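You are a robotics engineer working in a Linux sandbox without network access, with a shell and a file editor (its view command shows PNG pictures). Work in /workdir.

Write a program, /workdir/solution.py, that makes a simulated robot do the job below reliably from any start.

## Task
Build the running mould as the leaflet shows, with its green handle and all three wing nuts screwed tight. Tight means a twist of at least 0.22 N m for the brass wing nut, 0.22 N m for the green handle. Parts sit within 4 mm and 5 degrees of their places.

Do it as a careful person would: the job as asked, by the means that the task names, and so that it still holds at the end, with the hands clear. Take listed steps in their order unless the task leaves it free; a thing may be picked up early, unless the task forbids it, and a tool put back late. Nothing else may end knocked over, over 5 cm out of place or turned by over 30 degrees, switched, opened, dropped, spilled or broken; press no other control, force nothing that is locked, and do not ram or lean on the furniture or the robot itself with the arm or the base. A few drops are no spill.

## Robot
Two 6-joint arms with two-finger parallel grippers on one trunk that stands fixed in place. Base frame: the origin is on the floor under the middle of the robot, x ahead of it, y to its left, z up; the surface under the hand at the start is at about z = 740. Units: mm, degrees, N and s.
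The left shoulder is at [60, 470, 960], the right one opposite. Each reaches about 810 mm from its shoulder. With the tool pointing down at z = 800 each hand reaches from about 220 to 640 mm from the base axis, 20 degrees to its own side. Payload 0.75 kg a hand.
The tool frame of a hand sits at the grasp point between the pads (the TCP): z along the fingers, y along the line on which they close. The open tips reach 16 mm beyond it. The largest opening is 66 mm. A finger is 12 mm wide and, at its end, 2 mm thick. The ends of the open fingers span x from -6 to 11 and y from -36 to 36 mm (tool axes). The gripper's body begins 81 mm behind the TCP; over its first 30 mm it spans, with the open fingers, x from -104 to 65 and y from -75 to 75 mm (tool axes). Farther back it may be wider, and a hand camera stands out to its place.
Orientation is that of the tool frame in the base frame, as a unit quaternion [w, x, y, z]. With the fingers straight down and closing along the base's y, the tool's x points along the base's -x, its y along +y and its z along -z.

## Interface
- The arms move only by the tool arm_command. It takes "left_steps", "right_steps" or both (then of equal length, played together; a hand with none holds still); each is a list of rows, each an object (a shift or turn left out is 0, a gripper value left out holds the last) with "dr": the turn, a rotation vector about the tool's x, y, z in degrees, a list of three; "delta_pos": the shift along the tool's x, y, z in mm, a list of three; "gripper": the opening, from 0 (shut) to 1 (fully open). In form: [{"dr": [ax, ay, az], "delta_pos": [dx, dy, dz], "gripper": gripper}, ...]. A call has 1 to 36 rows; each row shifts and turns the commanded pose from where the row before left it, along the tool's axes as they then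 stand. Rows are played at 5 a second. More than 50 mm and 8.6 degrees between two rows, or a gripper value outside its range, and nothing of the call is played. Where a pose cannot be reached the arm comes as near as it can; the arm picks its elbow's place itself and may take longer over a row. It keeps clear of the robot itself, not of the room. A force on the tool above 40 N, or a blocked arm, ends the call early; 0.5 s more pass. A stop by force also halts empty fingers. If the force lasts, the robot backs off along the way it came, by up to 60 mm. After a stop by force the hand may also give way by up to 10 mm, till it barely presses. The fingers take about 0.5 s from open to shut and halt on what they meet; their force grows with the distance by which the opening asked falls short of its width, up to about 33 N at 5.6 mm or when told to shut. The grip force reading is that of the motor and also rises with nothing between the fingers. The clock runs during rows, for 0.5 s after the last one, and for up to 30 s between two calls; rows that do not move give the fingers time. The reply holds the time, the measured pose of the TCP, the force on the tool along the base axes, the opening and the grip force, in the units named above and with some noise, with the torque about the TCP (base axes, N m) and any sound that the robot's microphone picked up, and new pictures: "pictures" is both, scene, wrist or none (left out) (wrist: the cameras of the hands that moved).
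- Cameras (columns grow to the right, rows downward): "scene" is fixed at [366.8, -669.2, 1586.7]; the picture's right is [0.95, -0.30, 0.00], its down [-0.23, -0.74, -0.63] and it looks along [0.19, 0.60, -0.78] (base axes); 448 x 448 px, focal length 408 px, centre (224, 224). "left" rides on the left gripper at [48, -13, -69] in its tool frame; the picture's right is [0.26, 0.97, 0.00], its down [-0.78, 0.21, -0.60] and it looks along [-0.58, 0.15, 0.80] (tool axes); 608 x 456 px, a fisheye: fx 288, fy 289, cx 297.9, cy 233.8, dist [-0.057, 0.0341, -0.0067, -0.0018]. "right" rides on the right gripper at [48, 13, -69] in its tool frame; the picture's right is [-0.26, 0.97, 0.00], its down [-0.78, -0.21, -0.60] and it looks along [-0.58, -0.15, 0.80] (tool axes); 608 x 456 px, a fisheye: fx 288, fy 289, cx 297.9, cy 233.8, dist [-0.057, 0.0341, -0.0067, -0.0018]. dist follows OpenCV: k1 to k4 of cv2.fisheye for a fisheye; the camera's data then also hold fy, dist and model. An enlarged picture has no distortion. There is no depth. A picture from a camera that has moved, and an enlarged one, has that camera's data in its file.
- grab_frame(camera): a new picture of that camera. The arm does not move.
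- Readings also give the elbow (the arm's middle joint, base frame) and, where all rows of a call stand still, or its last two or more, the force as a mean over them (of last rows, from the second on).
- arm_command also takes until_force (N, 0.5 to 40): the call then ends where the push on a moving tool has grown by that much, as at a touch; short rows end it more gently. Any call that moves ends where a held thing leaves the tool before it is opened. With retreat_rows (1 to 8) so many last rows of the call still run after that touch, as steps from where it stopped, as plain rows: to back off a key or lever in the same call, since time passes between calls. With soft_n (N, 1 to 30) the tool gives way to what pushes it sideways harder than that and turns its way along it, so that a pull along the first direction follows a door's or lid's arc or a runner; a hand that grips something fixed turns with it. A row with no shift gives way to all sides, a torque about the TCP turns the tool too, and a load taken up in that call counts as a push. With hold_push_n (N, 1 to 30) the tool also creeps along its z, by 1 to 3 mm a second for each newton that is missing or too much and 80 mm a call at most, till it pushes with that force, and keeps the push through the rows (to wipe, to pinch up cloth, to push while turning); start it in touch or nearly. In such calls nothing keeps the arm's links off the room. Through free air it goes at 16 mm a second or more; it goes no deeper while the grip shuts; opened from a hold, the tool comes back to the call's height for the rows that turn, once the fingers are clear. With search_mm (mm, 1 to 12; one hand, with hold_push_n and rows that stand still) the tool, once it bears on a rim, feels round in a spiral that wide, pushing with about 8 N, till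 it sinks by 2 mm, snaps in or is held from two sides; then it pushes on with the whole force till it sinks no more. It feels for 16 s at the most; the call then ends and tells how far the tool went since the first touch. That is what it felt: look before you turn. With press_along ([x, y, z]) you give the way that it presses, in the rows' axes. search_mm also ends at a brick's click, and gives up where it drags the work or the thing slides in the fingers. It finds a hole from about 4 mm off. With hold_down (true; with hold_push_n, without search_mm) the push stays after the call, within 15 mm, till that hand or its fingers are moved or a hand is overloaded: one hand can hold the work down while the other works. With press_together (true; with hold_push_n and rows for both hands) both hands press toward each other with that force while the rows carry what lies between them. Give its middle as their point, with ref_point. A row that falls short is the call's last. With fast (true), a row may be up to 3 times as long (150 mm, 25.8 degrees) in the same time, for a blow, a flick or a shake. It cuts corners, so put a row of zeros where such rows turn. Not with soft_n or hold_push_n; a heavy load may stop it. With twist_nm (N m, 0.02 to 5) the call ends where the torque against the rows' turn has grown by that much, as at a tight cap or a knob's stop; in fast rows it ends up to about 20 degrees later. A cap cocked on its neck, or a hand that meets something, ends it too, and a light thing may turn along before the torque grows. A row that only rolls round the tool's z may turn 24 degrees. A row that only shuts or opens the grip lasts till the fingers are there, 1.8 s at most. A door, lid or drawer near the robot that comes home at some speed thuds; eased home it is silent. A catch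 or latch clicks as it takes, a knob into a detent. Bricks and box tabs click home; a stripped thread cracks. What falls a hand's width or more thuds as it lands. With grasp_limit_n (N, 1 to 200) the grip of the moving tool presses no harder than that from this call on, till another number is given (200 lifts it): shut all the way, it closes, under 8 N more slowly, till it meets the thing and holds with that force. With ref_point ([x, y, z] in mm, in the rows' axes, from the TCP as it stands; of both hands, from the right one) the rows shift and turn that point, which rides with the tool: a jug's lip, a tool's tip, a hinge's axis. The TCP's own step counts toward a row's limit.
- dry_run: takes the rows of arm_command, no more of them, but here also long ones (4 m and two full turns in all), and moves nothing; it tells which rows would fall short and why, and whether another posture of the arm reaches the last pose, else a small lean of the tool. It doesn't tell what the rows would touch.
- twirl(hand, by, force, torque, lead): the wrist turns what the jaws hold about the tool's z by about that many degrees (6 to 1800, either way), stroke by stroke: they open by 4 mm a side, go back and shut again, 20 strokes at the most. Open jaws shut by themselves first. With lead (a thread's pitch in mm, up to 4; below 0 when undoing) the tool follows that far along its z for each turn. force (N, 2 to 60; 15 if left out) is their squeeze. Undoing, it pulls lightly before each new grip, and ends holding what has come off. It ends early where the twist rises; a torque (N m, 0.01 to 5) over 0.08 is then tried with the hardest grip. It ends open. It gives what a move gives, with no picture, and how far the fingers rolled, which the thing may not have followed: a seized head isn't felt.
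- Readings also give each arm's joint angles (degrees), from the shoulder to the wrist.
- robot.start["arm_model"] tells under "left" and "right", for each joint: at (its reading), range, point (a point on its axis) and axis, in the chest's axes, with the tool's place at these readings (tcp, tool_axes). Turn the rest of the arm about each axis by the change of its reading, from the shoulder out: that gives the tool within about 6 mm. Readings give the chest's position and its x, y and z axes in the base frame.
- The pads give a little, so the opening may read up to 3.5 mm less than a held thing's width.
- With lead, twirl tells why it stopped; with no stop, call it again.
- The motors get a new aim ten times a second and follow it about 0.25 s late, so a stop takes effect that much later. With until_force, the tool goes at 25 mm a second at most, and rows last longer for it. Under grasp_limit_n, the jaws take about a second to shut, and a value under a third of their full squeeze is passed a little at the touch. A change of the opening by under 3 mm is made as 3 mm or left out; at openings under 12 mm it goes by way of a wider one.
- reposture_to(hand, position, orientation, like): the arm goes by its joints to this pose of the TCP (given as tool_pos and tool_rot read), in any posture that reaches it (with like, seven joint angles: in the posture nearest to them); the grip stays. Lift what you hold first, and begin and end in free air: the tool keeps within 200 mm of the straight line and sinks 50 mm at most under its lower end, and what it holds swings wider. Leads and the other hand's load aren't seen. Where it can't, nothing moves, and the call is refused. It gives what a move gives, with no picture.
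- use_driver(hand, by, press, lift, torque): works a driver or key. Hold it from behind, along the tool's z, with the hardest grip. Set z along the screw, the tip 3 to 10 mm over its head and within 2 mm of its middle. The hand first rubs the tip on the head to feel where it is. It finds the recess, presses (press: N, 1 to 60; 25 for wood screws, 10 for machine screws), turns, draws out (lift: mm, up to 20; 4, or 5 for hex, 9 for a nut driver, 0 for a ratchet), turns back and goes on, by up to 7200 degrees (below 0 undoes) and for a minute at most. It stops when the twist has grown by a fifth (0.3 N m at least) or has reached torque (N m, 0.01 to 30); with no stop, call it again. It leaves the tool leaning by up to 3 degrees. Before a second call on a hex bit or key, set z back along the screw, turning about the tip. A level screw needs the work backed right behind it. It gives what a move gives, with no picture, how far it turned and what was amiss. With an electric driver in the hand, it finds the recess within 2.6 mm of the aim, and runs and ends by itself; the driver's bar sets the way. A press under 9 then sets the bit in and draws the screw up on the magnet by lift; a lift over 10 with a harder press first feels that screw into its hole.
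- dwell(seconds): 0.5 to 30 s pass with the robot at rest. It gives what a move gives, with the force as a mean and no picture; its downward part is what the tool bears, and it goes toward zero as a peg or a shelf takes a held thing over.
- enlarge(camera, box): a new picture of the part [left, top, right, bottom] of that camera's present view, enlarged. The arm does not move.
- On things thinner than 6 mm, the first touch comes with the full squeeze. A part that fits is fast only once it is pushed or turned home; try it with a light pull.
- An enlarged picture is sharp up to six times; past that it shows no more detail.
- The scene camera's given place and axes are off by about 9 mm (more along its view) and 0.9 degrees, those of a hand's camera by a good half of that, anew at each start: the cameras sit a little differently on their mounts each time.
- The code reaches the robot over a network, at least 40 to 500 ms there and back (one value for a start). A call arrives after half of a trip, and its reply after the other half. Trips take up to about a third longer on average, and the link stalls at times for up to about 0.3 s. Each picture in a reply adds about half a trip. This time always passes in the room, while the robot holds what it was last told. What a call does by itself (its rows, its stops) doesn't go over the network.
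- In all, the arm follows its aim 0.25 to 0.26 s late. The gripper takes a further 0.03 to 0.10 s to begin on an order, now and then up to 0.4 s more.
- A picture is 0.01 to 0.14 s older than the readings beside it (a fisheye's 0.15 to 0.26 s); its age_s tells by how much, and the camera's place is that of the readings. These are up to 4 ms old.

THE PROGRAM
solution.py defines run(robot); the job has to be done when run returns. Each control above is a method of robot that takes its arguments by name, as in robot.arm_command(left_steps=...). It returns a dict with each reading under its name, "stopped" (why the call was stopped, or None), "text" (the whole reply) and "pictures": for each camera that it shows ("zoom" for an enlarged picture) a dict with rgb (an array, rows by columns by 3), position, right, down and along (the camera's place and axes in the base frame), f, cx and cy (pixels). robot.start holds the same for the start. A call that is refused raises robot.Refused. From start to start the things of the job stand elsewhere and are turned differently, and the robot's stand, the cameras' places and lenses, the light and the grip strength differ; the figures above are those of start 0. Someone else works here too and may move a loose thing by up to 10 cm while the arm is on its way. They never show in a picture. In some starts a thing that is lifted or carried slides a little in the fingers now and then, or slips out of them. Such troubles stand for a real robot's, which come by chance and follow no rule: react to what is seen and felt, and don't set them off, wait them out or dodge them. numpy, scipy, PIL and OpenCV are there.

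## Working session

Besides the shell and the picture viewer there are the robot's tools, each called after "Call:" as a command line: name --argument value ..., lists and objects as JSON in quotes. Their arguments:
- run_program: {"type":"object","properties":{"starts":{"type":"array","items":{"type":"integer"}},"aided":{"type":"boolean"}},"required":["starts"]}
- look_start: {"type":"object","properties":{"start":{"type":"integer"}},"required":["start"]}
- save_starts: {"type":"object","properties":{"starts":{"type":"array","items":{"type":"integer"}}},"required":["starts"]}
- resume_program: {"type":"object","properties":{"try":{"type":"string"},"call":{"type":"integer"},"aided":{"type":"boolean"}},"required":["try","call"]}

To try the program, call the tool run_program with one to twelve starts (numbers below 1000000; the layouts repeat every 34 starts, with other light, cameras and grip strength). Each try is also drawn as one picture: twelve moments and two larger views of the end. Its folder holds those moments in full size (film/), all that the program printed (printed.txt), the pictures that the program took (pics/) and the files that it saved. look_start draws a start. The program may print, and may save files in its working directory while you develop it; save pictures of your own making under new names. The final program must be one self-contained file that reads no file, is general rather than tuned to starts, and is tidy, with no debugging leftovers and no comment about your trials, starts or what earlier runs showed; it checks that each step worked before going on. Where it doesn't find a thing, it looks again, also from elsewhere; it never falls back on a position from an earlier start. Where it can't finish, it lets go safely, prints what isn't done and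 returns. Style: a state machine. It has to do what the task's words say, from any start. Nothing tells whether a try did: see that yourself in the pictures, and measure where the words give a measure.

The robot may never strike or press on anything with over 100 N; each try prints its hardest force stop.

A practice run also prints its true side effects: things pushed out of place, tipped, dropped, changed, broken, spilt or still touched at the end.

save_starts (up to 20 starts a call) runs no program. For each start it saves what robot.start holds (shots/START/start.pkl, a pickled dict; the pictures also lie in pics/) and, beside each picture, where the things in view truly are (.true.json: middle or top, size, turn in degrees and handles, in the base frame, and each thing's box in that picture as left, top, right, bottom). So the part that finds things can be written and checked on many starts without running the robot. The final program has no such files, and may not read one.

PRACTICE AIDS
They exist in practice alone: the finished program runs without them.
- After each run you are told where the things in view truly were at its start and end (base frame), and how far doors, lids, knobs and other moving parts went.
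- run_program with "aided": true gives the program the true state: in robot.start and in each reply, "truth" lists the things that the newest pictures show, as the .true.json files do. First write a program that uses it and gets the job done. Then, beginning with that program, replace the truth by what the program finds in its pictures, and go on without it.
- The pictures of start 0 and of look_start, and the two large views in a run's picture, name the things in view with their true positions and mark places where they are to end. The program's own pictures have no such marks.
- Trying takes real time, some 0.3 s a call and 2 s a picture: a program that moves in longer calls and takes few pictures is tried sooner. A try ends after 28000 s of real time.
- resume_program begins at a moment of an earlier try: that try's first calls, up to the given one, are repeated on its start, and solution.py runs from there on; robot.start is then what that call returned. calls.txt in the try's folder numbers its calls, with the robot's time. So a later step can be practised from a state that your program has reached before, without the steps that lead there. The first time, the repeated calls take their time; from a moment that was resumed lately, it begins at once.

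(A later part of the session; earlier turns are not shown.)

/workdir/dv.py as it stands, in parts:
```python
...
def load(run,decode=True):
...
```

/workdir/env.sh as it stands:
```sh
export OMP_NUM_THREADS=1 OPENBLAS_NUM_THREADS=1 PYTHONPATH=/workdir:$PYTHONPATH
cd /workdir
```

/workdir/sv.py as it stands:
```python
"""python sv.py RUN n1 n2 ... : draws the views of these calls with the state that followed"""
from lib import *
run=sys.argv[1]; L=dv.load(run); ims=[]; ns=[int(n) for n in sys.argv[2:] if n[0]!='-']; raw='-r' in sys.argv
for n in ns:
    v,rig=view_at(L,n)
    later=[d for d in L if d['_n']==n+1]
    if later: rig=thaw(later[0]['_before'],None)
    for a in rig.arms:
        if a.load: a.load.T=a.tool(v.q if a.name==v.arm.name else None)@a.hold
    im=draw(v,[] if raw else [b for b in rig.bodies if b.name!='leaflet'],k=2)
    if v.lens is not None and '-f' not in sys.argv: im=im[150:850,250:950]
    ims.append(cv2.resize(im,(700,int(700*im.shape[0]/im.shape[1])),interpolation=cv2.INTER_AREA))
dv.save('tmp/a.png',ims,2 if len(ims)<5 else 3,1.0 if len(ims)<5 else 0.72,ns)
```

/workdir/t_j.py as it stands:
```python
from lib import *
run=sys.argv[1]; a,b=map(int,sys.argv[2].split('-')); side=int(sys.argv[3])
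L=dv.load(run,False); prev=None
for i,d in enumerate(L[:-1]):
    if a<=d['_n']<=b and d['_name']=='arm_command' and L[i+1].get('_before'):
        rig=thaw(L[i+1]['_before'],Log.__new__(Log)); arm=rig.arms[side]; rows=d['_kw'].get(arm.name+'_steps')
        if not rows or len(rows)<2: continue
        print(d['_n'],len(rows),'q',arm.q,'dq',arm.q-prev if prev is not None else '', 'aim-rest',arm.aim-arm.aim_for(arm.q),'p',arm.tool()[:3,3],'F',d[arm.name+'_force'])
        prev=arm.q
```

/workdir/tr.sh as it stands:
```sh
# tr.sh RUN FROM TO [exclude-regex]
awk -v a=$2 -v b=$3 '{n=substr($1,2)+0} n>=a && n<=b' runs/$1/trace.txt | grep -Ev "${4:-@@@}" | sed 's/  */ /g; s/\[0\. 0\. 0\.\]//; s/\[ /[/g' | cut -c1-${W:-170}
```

```bash
. /workdir/env.sh; cd /workdir; bash tr.sh 043_start9 72 2300 "track|twist|stroke|sight|feed|site\?|inspect (slip|stock|temp|brace)|confirm (slip|stock|temp|brace)" | cut -c1-150
```

```text
[72] leaf 0.67 stoc 0.85 slip 0.73 brac 0.80 brac 0.80 temp 0.70 rest 0.75 hand 0.67 nut 0.74 nut 0.72 nut 0.69 []
[72] leaf 0.67 stoc 0.85 slip 0.73 brac 0.80 brac 0.80 temp 0.70 rest 0.75 hand 0.67 nut 0.74 nut 0.72 nut 0.69 []
[72] == PREPARE
[72] site [380. 80.] -80.00 (104.99284548258193, 160.10485111463035)
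[72] == SLIPPER
[72] slipper lS(479,114|t0) lG(380,80|t0)
[88] slipper lG(380,80|t0)
[99] handle rS(626,-422|t26) rD(380,-120|t52)
[105] confirm handle 0.75 [-0.04 -0.83 0.19 -0.37 -0.1 -0.4 ]
[110] confirm handle 0.75 [0.17 0.28 -0.02 -0.19 0.4 0.37]
[117] inspect handle 0.72 [0.04 0.34 -0.04 -0.07 -0. 0.15] 34.20 
[117] handle rD(380,-120|t52)
[121] inspect handle 0.69 [0.02 -0.02 0.06 0.09 0.21 0. ] 34.20 
[128] confirm handle 0.71 [-0.94 0.24 0.16 0.6 2.29 0.23]
[128] handle lS(379,-120|t36) lD(420,440|t38)
[134] confirm handle 0.89 [-0.61 -0.86 -0.07 0.36 -0.19 1.81]
[137] confirm handle 0.90 [0.27 -0.74 -0.4 -1.25 -0.46 -0.41]
[143] inspect handle 0.89 [0.73 0.7 0.59 -0.36 1.71 0.35] 33.90 
[143] handle lD(420,440|t36)
[147] inspect handle 0.87 [0.21 -0. 0.2 -0.22 0.48 0.36] 33.90 
[153] confirm handle 0.91 [0.77 -0.88 -0.04 0.44 -0.29 1.31]
[153] == STOCK
[153] stock lS(412,295|t0) lG(388,81|t0)
[169] stock lG(388,81|t1)
[248] == TEMPLATE
[248] template lS(550,580|t1) lA(310,74|t62) rA(310,74|t28) rG(389,83|t57)
[266] template lA(310,74|t63) rA(310,74|t28) rG(389,83|t57)
[275] taker sees 0.78 [-1.44 -1.45 7.91 2.7 -3.38 -0.14]
[278] taker sees 0.79 [-0.78 1.56 -1.28 -1.01 0.03 0.58]
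[287] template rG(389,83|t57)
[345] == HANDLE
[345] handle lS(421,439|t1) lG(392,84|t0)
[351] confirm handle 0.00 [3.18 -1.21 0.05 -0.1 0.72 -1.47]
[351] Lost screw_on:2520>bring:1973>pick:1876>confirm:1749 : the handle is not where it was
[351] == RECOVER
[429] in place? 0.06 [0.31 -0.26 0.5 ]
[429] doubt handle 0.00 0.71 [84.23 -33.07 11.6 -53.31 -57.78 28.1 ]
[429] == HANDLE
[429] handle lS(505,406|t25) lD(460,480|t52) lD(460,480|t0) lG(391,83|t0)
[433] confirm handle 0.76 [0.26 -0. 0.76 0.08 -0.01 -0.74]
[439] confirm handle 0.82 [-0.07 -0.11 0.21 0.9 -0.92 -0.34]
[447] inspect handle 0.85 [0.1 0.37 -0.04 -0.26 -0.72 0.02] 34.10 
[447] handle lD(540,499|t24) lD(540,499|t55) lD(460,480|t22) lD(460,480|t0) lG(391,83|t0)
[450] inspect handle 0.87 [-0.43 -0.31 -0.53 0.36 -1.27 0.48] 34.10 
[456] confirm handle 0.81 [-5.79 -0.99 -0.14 1.45 -1.15 6.62]
[456] handle lS(534,498|t54) lD(540,520|t22) lD(540,520|t0) lG(391,83|t0)
[460] confirm handle 0.79 [-0.7 -0.22 -0.11 -0.16 0.15 -1.02]
[463] confirm handle 0.86 [0.61 0.25 -0.1 0.3 -0.77 0.76]
[471] inspect handle 0.85 [-0.26 0.41 0.23 -0.22 -0.42 0.11] 34.20 
[471] handle lD(540,520|t22) lD(540,520|t0) lG(391,83|t0)
[475] inspect handle 0.89 [0.13 -0.21 -0.2 0.37 -0.03 -0.07] 34.20 
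[481] confirm handle 0.92 [0.19 1.38 0.03 0.75 -0.07 2.14]
[481] handle lS(540,521|t1) lG(391,83|t0)
[485] confirm handle 0.87 [-0.31 -0.3 0.3 -0.34 0.75 -0.32]
[490] confirm handle 0.80 [0.48 -0.18 -0.05 -0.33 -0.57 -1.91]
[498] inspect handle 0.82 [0.92 0.14 -0.15 0.18 0.03 0.12] 34.10 
[498] handle lG(391,83|t0)
[502] inspect handle 0.68 [-3.52 0.26 1.47 0.23 -5.89 -0.11] 33.80 
[502] Setback screw_on:2520>start_thread:2207 : the handle has tipped in the fingers
[502] == RECOVER
[506] inspect handle 0.72 [0.28 -0.45 -0.02 0.86 0.48 0.09] 33.80 
[513] confirm handle 0.87 [-0.74 3.39 0.21 0.49 0.22 2.89]
[583] == HANDLE
[583] handle lS(500,244|t1) lG(391,83|t0)
[587] confirm handle 0.85 [0.65 0.3 0.04 1.22 -0.27 -0.68]
[590] confirm handle 0.87 [-0.35 -0.33 -0.07 -0.73 0.85 -0.93]
[598] inspect handle 0.81 [-0.39 0.28 -0.2 -0.05 -0.53 0.11] 34.10 
[598] handle lG(391,83|t1)
[602] inspect handle 0.80 [-0.07 -0.01 -0.03 0. -0.1 -0.09] 34.10 
[608] inspect handle 0.79 [0.02 -0.05 0.01 0.07 -0.02 -0.02] 34.10 
[631] inspect handle 0.79 [0.09 -0.21 -0.18 0.49 0.13 0.09] 34.10 
[631] thread -2.37 -3.23 -154.28 34.10
[685] pressing [1.27 0.5 0.08] 52.52
[747] == LOW_BRACE
[747] brace rS(667,-111|t45) rA(369,23|t39) lA(369,23|t45) lG(441,153|t30)
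[766] brace rA(297,-8|t60) lA(297,-8|t94) lG(441,153|t30)
[774] taker sees 0.70 [1.64 -0.34 7.11 -0.13 2.34 0.31]
[777] taker sees 0.78 [0.41 -0.31 -4.7 0.44 -2.58 0.04]
[783] brace lG(441,153|t30)
[850] == HIGH_BRACE
[850] brace rS(715,-251|t25) rD(620,-120|t25) rD(620,-120|t30) rG(461,43|t30)
[865] brace rD(620,-120|t24) rD(620,-120|t30) rG(461,43|t30)
[879] brace rS(621,-120|t30) rG(461,43|t30)
[896] brace rG(461,43|t30)
[1006] == LOW_NUT
[1006] nut rS(455,-115|t1) rA(413,-51|t36) lA(413,-51|t56) lG(370,193|t0)
[1010] confirm nut 0.78 [-0.1 0.87 -0.39 0.31 -1.49 -0.3 ]
[1013] confirm nut 0.67 [0.23 -0.05 0.14 -0.15 1.18 -0.27]
[1020] inspect nut 0.63 [-1.65 -0.58 1.3 0.32 -2.12 0.32] 8.60 
[1020] nut rA(413,-51|t36) lA(413,-51|t56) lG(370,193|t0)
[1023] inspect nut 0.77 [0.37 0.19 -0.94 -0.26 0.9 -0.16] 8.60 
[1031] taker sees 0.73 [1.36 0.95 -1.81 -0.57 2.09 0.22]
[1034] taker sees 0.72 [-0.39 -0.65 0.19 -0.28 0.06 0.15]
[1042] inspect nut 0.75 [0.05 0.46 0. -0.2 -0.06 -0.29] 39.50 
[1042] nut lG(370,193|t0)
[1047] inspect nut 0.85 [-0.03 0.02 0.08 -0.1 0.1 -0.09] 39.50 
[1050] inspect nut 0.82 [0.11 -0.06 -0.1 0.17 0.18 0.09] 39.50 
[1073] inspect nut 0.81 [-0.2 -0.01 -0.28 0.06 -0.62 -0.17] 39.50 
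[1073] thread -1.49 -2.78 -152.46 39.50
[1158] pressing [0.52 0.31 0.71] 30.95
[1183] == HIGH_NUT
[1183] nut rS(385,-180|t47) rD(380,-200|t45) rD(380,-200|t0) rG(391,-25|t0)
[1189] confirm nut 0.65 [-0.13 -0.16 -0.6 -0.82 -0.31 0.85]
[1195] confirm nut 0.66 [0.12 1.14 -0.18 0.13 -0.39 -0.04]
[1200] inspect nut 0.65 [-0.04 0.32 -0.44 0.05 -0.07 -0.38] 39.50 
[1200] nut rD(380,-200|t45) rD(380,-200|t0) rG(391,-25|t0)
[1203] inspect nut 0.62 [0.87 -0.11 -0.49 0.94 2.55 0.6 ] 39.50 
[1210] confirm nut 0.55 [-0.26 0.03 0.15 0.45 1.94 -0.27]
[1210] nut rS(380,-200|t2) rG(391,-25|t0)
[1214] confirm nut 0.65 [0.31 -0.4 -0.26 -0.28 -2.89 0.52]
[1220] confirm nut 0.66 [0.26 0.35 -0.4 -0.34 -0.12 -0.13]
[1228] inspect nut 0.67 [0.47 0.1 1.11 0.29 0.63 0.28] 39.50 
[1228] nut rG(391,-25|t1)
[1232] inspect nut 0.74 [0.63 0.08 -1.32 0.79 -0.17 0.59] 39.50 
[1235] inspect nut 0.74 [-0.05 0.04 -0.03 -0.21 -0.17 -0.32] 39.50 
[1256] inspect nut 0.71 [1.13 -0.23 0.06 1.14 4. 1.09] 39.10 
[1256] Setback screw_on:2520>start_thread:2207 : the nut has tipped in the fingers
[1256] == RECOVER
[1261] inspect nut 0.66 [-0.26 -0.24 0.55 0.56 -0.03 0.61] 39.10 
[1267] confirm nut 0.70 [-1.01 0.91 -0.27 -1.38 -0.29 -0.34]
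[1336] == HIGH_NUT
[1336] nut rS(418,-159|t1) rG(389,-23|t0)
[1340] confirm nut 0.56 [-0.44 0.12 0.09 1.68 2.02 0.01]
[1346] confirm nut 0.55 [0.08 -0.07 -0.12 0.43 -0.48 -0.09]
[1354] inspect nut 0.58 [-0.49 0.32 0.46 0.33 -0.22 0.27] 39.50 
[1354] nut rG(389,-23|t0)
[1357] inspect nut 0.75 [-0.11 -0.14 0.67 0.55 1.31 0.5 ] 39.50 
[1363] inspect nut 0.73 [0.02 -0.01 -0.13 0.12 -0.28 -0.09] 39.50 
[1392] inspect nut 0.69 [-0.35 -0.09 0.49 -0.17 -0.57 0.02] 39.50 
[1392] thread -0.79 -2.21 159.30 39.50
[1489] pressing [2.76 -0.77 0.58] 35.92
[1516] == STOCK_NUT
[1516] nut 
[1516] slide nut right [50. 0. 0.] 19.38
[1520] confirm nut 0.66 [0.02 0.83 0.59 2.41 -0.91 -0.21]
[1524] pressing [1.74 -0.78 -0.11] 19.38
[1525] slid [-1.63 0.74 -4.36]
[1534] doubt nut 0.00 0.63 [-47.48 -0.94 -0.16 8.22 14.59 0.04]
[1534] Lost screw_on:2520>bring:1966>slide:1956 : the nut has not slid as meant
[1534] == RECOVER
[1612] in place? 0.12 [0.53 -0.29 2.84]
[1612] == STOCK_NUT
[1612] nut 
[1612] slide nut right [-46.19 -19.13 0. ] 9.80
[1616] confirm nut 0.65 [0.38 1.31 -0.54 0.76 -0.72 0.7 ]
[1620] pressing [1.44 -0.7 0.68] 9.80
[1621] slid [-0.97 -0.11 -6.62]
[1630] doubt nut 0.00 0.66 [42.01 13.78 3.54 20.51 -25.45 -4.04]
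[1630] Lost screw_on:2520>bring:1966>slide:1956 : the nut has not slid as meant
[1630] == RECOVER
[1709] in place? 0.18 [-0.04 -0.51 1.86]
[1709] == STOCK_NUT
[1709] nut 
[1709] Stuck screw_on:2520>bring:1966>slide:1942 : there is no free way to move the nut
[1709] == GIVE_UP
```

```bash
. /workdir/env.sh; cd /workdir; cat > t_tr.py <<'E'
"""python t_tr.py RUN name a-b : changes of a thing's truth"""
import sys,dv,numpy as np
L=dv.load(sys.argv[1],False); a,b=map(int,sys.argv[3].split('-')); last=None; seen=None
for d in L:
    if a<=d['_n']<=b:
        t=[(*x['centre'],x['yaw'],x.get('tilt')) for x in d.get('truth') or [] if sys.argv[2] in x['name']]
        if len(sys.argv)>4: t=[x for x in t if np.hypot(x[0]-float(sys.argv[4]),x[1]-float(sys.argv[5]))<60]
        if t and t!=last: print(d['_n'],'(last seen',seen,')',t); last=t
        if t: seen=d['_n']
        if 'sound' in d and d['sound']: print(d['_n'],'sound',d['sound'])
E
python t_tr.py 043_start9 handle 150-430; python t_tr.py 043_start1 nut 0-2200 313 -314; timeout 300 python t_j.py 043_start1 2003-2009 1;  timeout 300 python t_j.py 043_start1 2097-2103 1; python sv.py 043_start1 2005 2099
```

```text
150 (last seen None ) [(416.0, 443.0, 762.0, 29.0, 0)]
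349 (last seen 348 ) [(482.0, 421.0, 757.0, 54.0, 77)]
0 (last seen None ) [(313.0, -314.0, 748.0, 58.0, 90)]
2006 (last seen 2005 ) [(314.0, -312.0, 747.0, 58.0, 90)]
2003 4 q [ 34.    15.19 133.47   0.53  28.79 -27.39] dq  aim-rest [-0.37  0.53 -0.09 -1.54  0.39  0.6 ] p [ 306.37 -303.87  777.43] F [1.4, -0.9, -1.1]
2006 9 q [ 33.6   17.69 133.76   2.81  26.08 -29.59] dq [-0.4   2.5   0.29  2.29 -2.71 -2.2 ] aim-rest [-0.67  0.65 -0.14 -2.02  0.05  0.57] p [ 304.66 -303.22  763.97] F [-0.7, -0.7, -0.6]
2007 4 q [ 33.29  17.82 133.71   2.81  25.9  -29.79] dq [-0.31  0.12 -0.05 -0.   -0.18 -0.2 ] aim-rest [-0.36  0.53 -0.09 -2.02  0.23  0.77] p [ 306.08 -304.24  763.47] F [0.4, 0.1, -1.0]
2008 4 q [ 33.28  17.81 133.69   2.81  25.91 -29.79] dq [-0.   -0.01 -0.02 -0.    0.   -0.  ] aim-rest [-0.36  0.54 -0.07 -2.01  0.23  0.77] p [ 306.24 -304.16  763.55] F [-0.7, -0.8, -1.4]
2009 4 q [ 33.29  17.81 133.67   2.81  25.87 -29.79] dq [ 0.01 -0.   -0.02  0.   -0.04  0.  ] aim-rest [-0.37  0.54 -0.05 -2.02  0.27  0.77] p [ 306.46 -303.97  763.62] F [0.2, -0.7, -1.0]
2097 4 q [ 34.6   19.94 125.31  -1.92  43.6  156.01] dq  aim-rest [-0.2   0.53 -0.24 -1.39  0.35  0.38] p [ 305.97 -307.32  778.02] F [-0.9, -1.4, -1.2]
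2100 11 q [ 33.45  24.   122.58   1.19  46.11 153.66] dq [-1.14  4.06 -2.73  3.11  2.51 -2.35] aim-rest [-0.42  0.82 -0.58 -1.57  0.33  0.65] p [ 304.26 -306.21  765.  ] F [-3.0, -1.5, 0.0]
2101 4 q [ 33.39  24.03 122.5    1.22  46.19 153.62] dq [-0.06  0.04 -0.08  0.02  0.07 -0.04] aim-rest [-0.36  0.78 -0.5  -1.59  0.26  0.69] p [ 304.6  -306.31  765.03] F [-3.3, -3.0, -0.3]
2102 4 q [ 33.38  24.1  122.4    1.21  46.21 153.62] dq [-0.01  0.06 -0.1  -0.    0.02 -0.  ] aim-rest [-0.35  0.72 -0.41 -1.59  0.23  0.69] p [ 305.01 -306.08  764.92] F [-1.8, -1.5, -0.3]
2103 4 q [ 33.38  24.1  122.39   1.21  46.21 153.62] dq [ 0.    0.   -0.01  0.   -0.    0.  ] aim-rest [-0.35  0.72 -0.39 -1.59  0.24  0.69] p [ 305.09 -306.01  764.93] F [-2.0, -0.9, -0.4]
```

View /workdir/tmp/a.png

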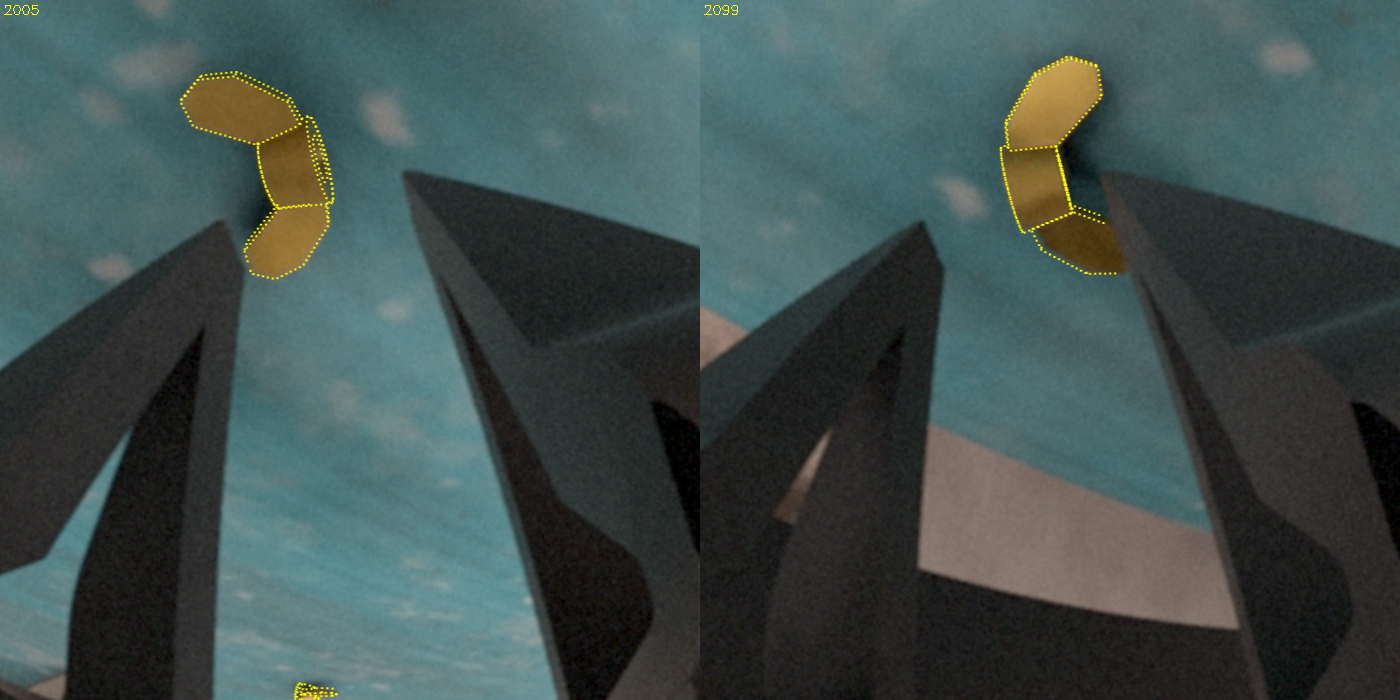

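```bash
. /workdir/env.sh; cd /workdir; wc -l src/*.py
```

```text
    39 src/dev0.py
    54 src/dev1.py
    30 src/e2.py
    11 src/e3.py
    22 src/e4.py
    30 src/e5.py
    13 src/e6.py
     5 src/e7.py
     9 src/e8.py
     8 src/go.py
    45 src/kin0.py
   113 src/p1_geometry.py
   186 src/p2_shapes.py
   201 src/p3_vision.py
   283 src/p4_arms.py
   229 src/p5_motion.py
   200 src/p6_finding.py
   473 src/p7_planning.py
   295 src/p8_handling.py
   393 src/p9_building.py
   232 src/p9z_job.py
    75 src/vis0.py
    67 src/x0.py
    15 src/x1.py
    14 src/x2.py
    14 src/x3.py
    20 src/x4.py
     9 src/x5.py
    21 src/x6.py
    10 src/x7.py
    15 src/x8.py
    29 src/x9.py
  3160 total
```

```bash
. /workdir/env.sh; cd /workdir; cat src/p1*.py src/p2*.py
```

```text
"""Builds the running mould of the leaflet with two soft arms and their hand cameras.

The program calibrates both arms on the bench's texture, finds the parts by fitting their
shapes to the pictures, and then runs a state machine with one state for each step of the job.
Lengths are in mm and angles in degrees; poses are 4 x 4 matrices in the base frame.
"""
import collections
import copy
import enum
import functools
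import itertools

import cv2
import numpy as np
from scipy.linalg import block_diag
from scipy.spatial import ConvexHull
from scipy.spatial.transform import Rotation

BENCH = 740.0
X, Y, Z = np.eye(3)


# ---------------------------------------------------------------- geometry

def rx(angle):
    c, s = np.cos(np.radians(angle)), np.sin(np.radians(angle))
    return np.array([[1, 0, 0], [0, c, -s], [0, s, c]])


def ry(angle):
    c, s = np.cos(np.radians(angle)), np.sin(np.radians(angle))
    return np.array([[c, 0, s], [0, 1, 0], [-s, 0, c]])


def rz(angle):
    c, s = np.cos(np.radians(angle)), np.sin(np.radians(angle))
    return np.array([[c, -s, 0], [s, c, 0], [0, 0, 1]])


def rmat(vector):
    return cv2.Rodrigues(np.radians(np.asarray(vector, float)))[0]


def rvec(R):
    return np.degrees(Rotation.from_matrix(R[:3, :3]).as_rotvec())


def pose(R=None, p=None):
    T = np.eye(4)
    if R is not None:
        T[:3, :3] = R
    if p is not None:
        T[:3, 3] = p
    return T


def inv(T):
    return pose(T[:3, :3].T, -T[:3, :3].T @ T[:3, 3])


def apply(T, points):
    return np.asarray(points) @ T[:3, :3].T + T[:3, 3]


def shifted(T, by):
    T = T.copy()
    T[..., :3, 3] += by
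    return T


def turned(T, R, about):
    return pose(R @ T[:3, :3], about + R @ (T[:3, 3] - about))


def blend(A, B, share):
    turn = rmat(share * rvec(B[:3, :3] @ A[:3, :3].T))
    return pose(turn @ A[:3, :3], A[:3, 3] + share * (B[:3, 3] - A[:3, 3]))


def norm(v):
    return np.linalg.norm(v, axis=-1)


def unit(v):
    v = np.asarray(v, float)
    return v / np.maximum(norm(v)[..., None], 1e-12)


def angle_between(a, b):
    return float(np.degrees(np.arccos(np.clip(unit(a) @ unit(b), -1, 1))))


def azimuth(v):
    return float(np.degrees(np.arctan2(v[1], v[0])))


def gap(A, B):
    """Distance and angle between two poses."""
    return float(norm(A[:3, 3] - B[:3, 3])), float(norm(rvec(A[:3, :3] @ B[:3, :3].T)))


def swing(a, b):
    """The least rotation that turns direction a into b."""
    return rmat(unit(np.cross(a, b)) * angle_between(a, b))


def frame(z, y, p):
    """The pose at p with this z axis and its y axis nearest to y."""
    z = unit(z)
    x = unit(np.cross(y, z))
    return pose(np.array([x, np.cross(z, x), z]).T, p)


# ---------------------------------------------------------------- shapes

class Shape:
    """Convex solids, for hiding and for collisions, and the edges that a camera sees of them."""

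    def __init__(self):
        self.hulls, self.edges, self.lathes = [], [], []

    def solid(self, corners):
        self.hulls.append(np.asarray(corners, float))
        return self

    def line(self, points, closed=False):
        points = np.asarray(points, float)
        self.edges += list(zip(points, np.roll(points, -1, 0)))[:None if closed else -1]
        return self

    def prism(self, axis, span, outline, pieces=None, sharp=None):
        """An outline drawn out along an axis; a hollow outline needs its convex pieces."""
        ends = [np.insert(np.array(outline, float), axis, at, 1) for at in span]
        self.line(ends[0], True).line(ends[1], True)
        self.edges += [(ends[0][i], ends[1][i]) for i in sharp or range(len(outline))]
        for piece in pieces or [outline]:
            self.solid(np.vstack([np.insert(np.array(piece, float), axis, at, 1) for at in span]))
        return self

    def box(self, x, y, z):
        return self.prism(2, z, rectangle(x, y))

    def block(self, x, y, z):
        return self.solid(list(itertools.product(x, y, z)))

    def ring(self, x, y, z, radius):
        return self.line(circle(radius, 20, z) + [x, y, 0], True)

    def lathe(self, x, y, profile, count=24):
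        """A convex turned body about a vertical axis, from its (radius, height) profile."""
        self.lathes.append(np.vstack([circle(radius, count, z) for radius, z in profile]) + [x, y, 0])
        return self.solid(np.vstack([circle(radius, count // 2, z) for radius, z in profile]) + [x, y, 0])

    def stud(self, x, y, foot, top):
        return self.lathe(x, y, [(STUD, foot), (STUD, top)], 16)

    def done(self, spacing=6.0):
        planes, skin = [], []
        for corners in self.hulls:
            hull = ConvexHull(corners)
            planes.append(np.unique(hull.equations.round(5), axis=0))
            skin.append(corners[hull.vertices])
            for i, j in {tuple(sorted(e)) for t in hull.simplices for e in itertools.combinations(t, 2)}:
                count = int(norm(corners[i] - corners[j]) / spacing) + 2
                skin.append(np.linspace(corners[i], corners[j], count)[1:-1])
        self.planes = np.vstack(planes).astype(np.float32)
        self.first = np.cumsum([0] + [len(p) for p in planes[:-1]])
        skin = np.vstack(skin)
        self.skin = skin[np.unique((skin / (0.6 * spacing)).round(), axis=0, return_index=True)[1]]
        self.corners = np.vstack(self.hulls)
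        self.centre = (self.corners.min(0) + self.corners.max(0)) / 2
        self.half = self.corners.max(0) - self.centre
        self.radius = norm(self.corners - self.centre).max()
        self.edges = np.array(self.edges).reshape(-1, 2, 3)
        return self

    def distance(self, points):
        """How far points lie outside at the least; below 0 inside."""
        heights = self.planes[:, :3] @ points.T.astype(np.float32) + self.planes[:, 3:]
        return np.maximum.reduceat(heights, self.first).min(0)

    def hides(self, eye, points, grow=-0.2):
        """Which points the shape, grown by so much, hides from the eye."""
        outside = (self.planes[:, :3] @ eye + self.planes[:, 3] - grow).astype(np.float32)[:, None]
        rate = self.planes[:, :3] @ (points - eye).T.astype(np.float32)
        rate[np.abs(rate) < 1e-6] = 1e-6
        at = -outside / rate
        enter = np.maximum.reduceat(np.where(rate < 0, at, 0), self.first)
        leave = np.minimum.reduceat(np.where(rate > 0, at, 1), self.first)
        return (np.maximum(enter, 0) < np.minimum(leave, 1)).any(0)

    def contours(self, eye):
        """The edges, with the outlines that the turned bodies show to this eye."""
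        found = [self.edges]
        for points in self.lathes:
            towards = unit(points.mean(0) - eye)
            local = (points - eye) @ frame(towards, np.eye(3)[np.abs(towards).argmin()], eye)[:3, :3]
            rim = points[cv2.convexHull((local[:, :2] / local[:, 2:]).astype(np.float32), returnPoints=False)[:, 0]]
            found.append(np.stack([rim, np.roll(rim, -1, 0)], 1))
        return np.vstack(found)


def rectangle(a, b):
    return [(a[0], b[0]), (a[1], b[0]), (a[1], b[1]), (a[0], b[1])]


def circle(radius, count, z=0.0):
    turn = np.arange(count) * 2 * np.pi / count
    return np.stack([radius * np.cos(turn), radius * np.sin(turn), np.full(count, z)], 1)


STUD = 3.7
CENTRE_STUD, STOCK_STUD = np.array([0.0, 8.0]), np.array([0.0, 140.0])
LOW_STUD, HIGH_STUD = np.array([-110.0, 0.0]), np.array([110.0, 0.0])
ARCH = [(0, 17), (1, 20.5), (4, 21.6), (7, 20.4), (9, 21.5), (11, 25.1), (15, 26.4), (18, 25.9), (27, 30.1),
        (37, 33.1), (47, 34.6), (60, 35.1)]


def arch(first, last, drop):
    half = [(along * (last - first) / 120, height - drop) for along, height in ARCH]
    return [(first + a, b) for a, b in half] + [(last - a, b) for a, b in half[-2::-1]]


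def arch_pieces(curve, near, far, foot, top):
    return [rectangle((near, curve[0][0]), (foot, top)), rectangle((curve[-1][0], far), (foot, top)),
            rectangle((near, far), (curve[11][1], top)),
            [curve[2], curve[5], curve[9], (curve[9][0], top), (near, top)],
            [curve[-3], curve[-6], curve[-10], (curve[-10][0], top), (far, top)]]


def slipper_shape():
    shape = Shape().box((-130, 130), (-25, 25), (0, 17.6)).stud(*CENTRE_STUD, 17.6, 78.9)
    for side, top in ((-1, 71.8), (1, 83.8)):
        shape.box((110 * side - 15.8, 110 * side + 15.8), (-19.8, 19.8), (17.6, top)).stud(110 * side, 0, top, top + 19)
        shape.prism(1, (-22, 22), [(9.7 * side, 17.6), (34 * side, 17.6), (22.2 * side, 39.5), (9.7 * side, 39.5)])
    return shape.done()


def stock_shape():
    curve = arch(23, 143, 0)
    outline = [(143, 0), (167, 0), (167, 70), (-54, 70), (-54, 0), (-34, 0), (-34, 18), (18, 18), (18, 0), (23, 0)]
    pieces = arch_pieces(curve, 18, 167, 0, 70) + [rectangle((-54, -34), (0, 70)), rectangle((-54, 23), (18, 70))]
    return Shape().prism(0, (-9, 9), outline + curve, pieces, range(10)).ring(0, 0, 70, 4.4).stud(0, 132, 70, 102.7).done()


def template_shape():
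    curve = arch(23.2, 141, 3.1)
    outline = [(141, 2), (157, 2), (157, 70), (20, 70), (20, 2), (23.2, 2)]
    shape = Shape().prism(0, (9.5, 11.5), outline + curve, arch_pieces(curve, 20, 157, 2, 72), range(6))
    shape.box((-11.5, 11.5), (-20, 157), (70, 72)).box((-11.5, -9.5), (20, 157), (56, 70))
    for y, z in itertools.product((0, 132), (70, 72)):
        shape.ring(0, y, z, 5)
    return shape.done()


def brace_shape():
    return Shape().box((-103, 103), (-12, 12), (0, 11.6)).ring(-89, 0, 11.6, 5.1).ring(89, 0, 11.6, 5.1).done()


def nut_shape():
    shape = Shape().lathe(0, 0, [(8, 0), (6.6, 9.1)])
    shape.ring(0, 0, 0, 8).ring(0, 0, 0, 4.4).ring(0, 0, 9.1, 6.6).ring(0, 0, 9.1, 4.4)
    wing = [(7.6, 1.2), (12.1, 2), (19.1, 9), (20.6, 15.1), (18.1, 19.2), (13, 18.7), (6.3, 9.3)]
    for side in (-1, 1):
        shape.prism(1, (-1.7, 1.7), [(side * x, z) for x, z in wing])
    return shape.done(4)


def handle_shape():
    knob = [(10.9, 16), (16.6, 23.4), (18, 26.7), (18, 38.6), (17, 41.4), (14, 44)]
    return Shape().lathe(0, 0, [(11.7, 0), (11.7, 8), (10.9, 16)]).lathe(0, 0, knob).ring(0, 0, 8, 11.7).done()


def rest_shape():
    return Shape().box((-30, 30), (-97.5, 97.5), (0, 9.5)).box((-8, 8), (-77.3, 77.3), (9.5, 82)).done()


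def leaflet_shape():
    face = [(-210, -96.5, 0), (210, -96.5, 0), (210, 29, 267), (-210, 29, 267)]
    return Shape().line(face, True).solid(face + [(-210, 96.5, 0), (210, 96.5, 0)]).done(12)


@functools.cache
def hand_shape(width, whole=True):
    """A gripper opened so many mm, or only its fingers, in the tool frame."""
    shape = Shape()
    levels = [(16, (-2.3, 8.3), (0, 2)), (-35, (-21, 20), (4.3, 22)), (-55, (-29, 30), (6, 26.5)), (-74, (-21, 21), (6, 26.5))]
    for side in (-1, 1):
        shape.solid([(x, side * (width / 2 + y), z) for z, xs, ys in levels for x in xs for y in ys])
    if whole:
        shape.block((-37, 33), (-78, 78), (-104, -74)).block((40, 68), (-32, 32), (-100, -66))
        shape.block((-117, 45), (-28, 28), (-150, -96))
    return shape.done(5)


SHAPES = dict(slipper=slipper_shape(), stock=stock_shape(), template=template_shape(), brace=brace_shape(),
              nut=nut_shape(), handle=handle_shape(), rest=rest_shape(), leaflet=leaflet_shape())
```

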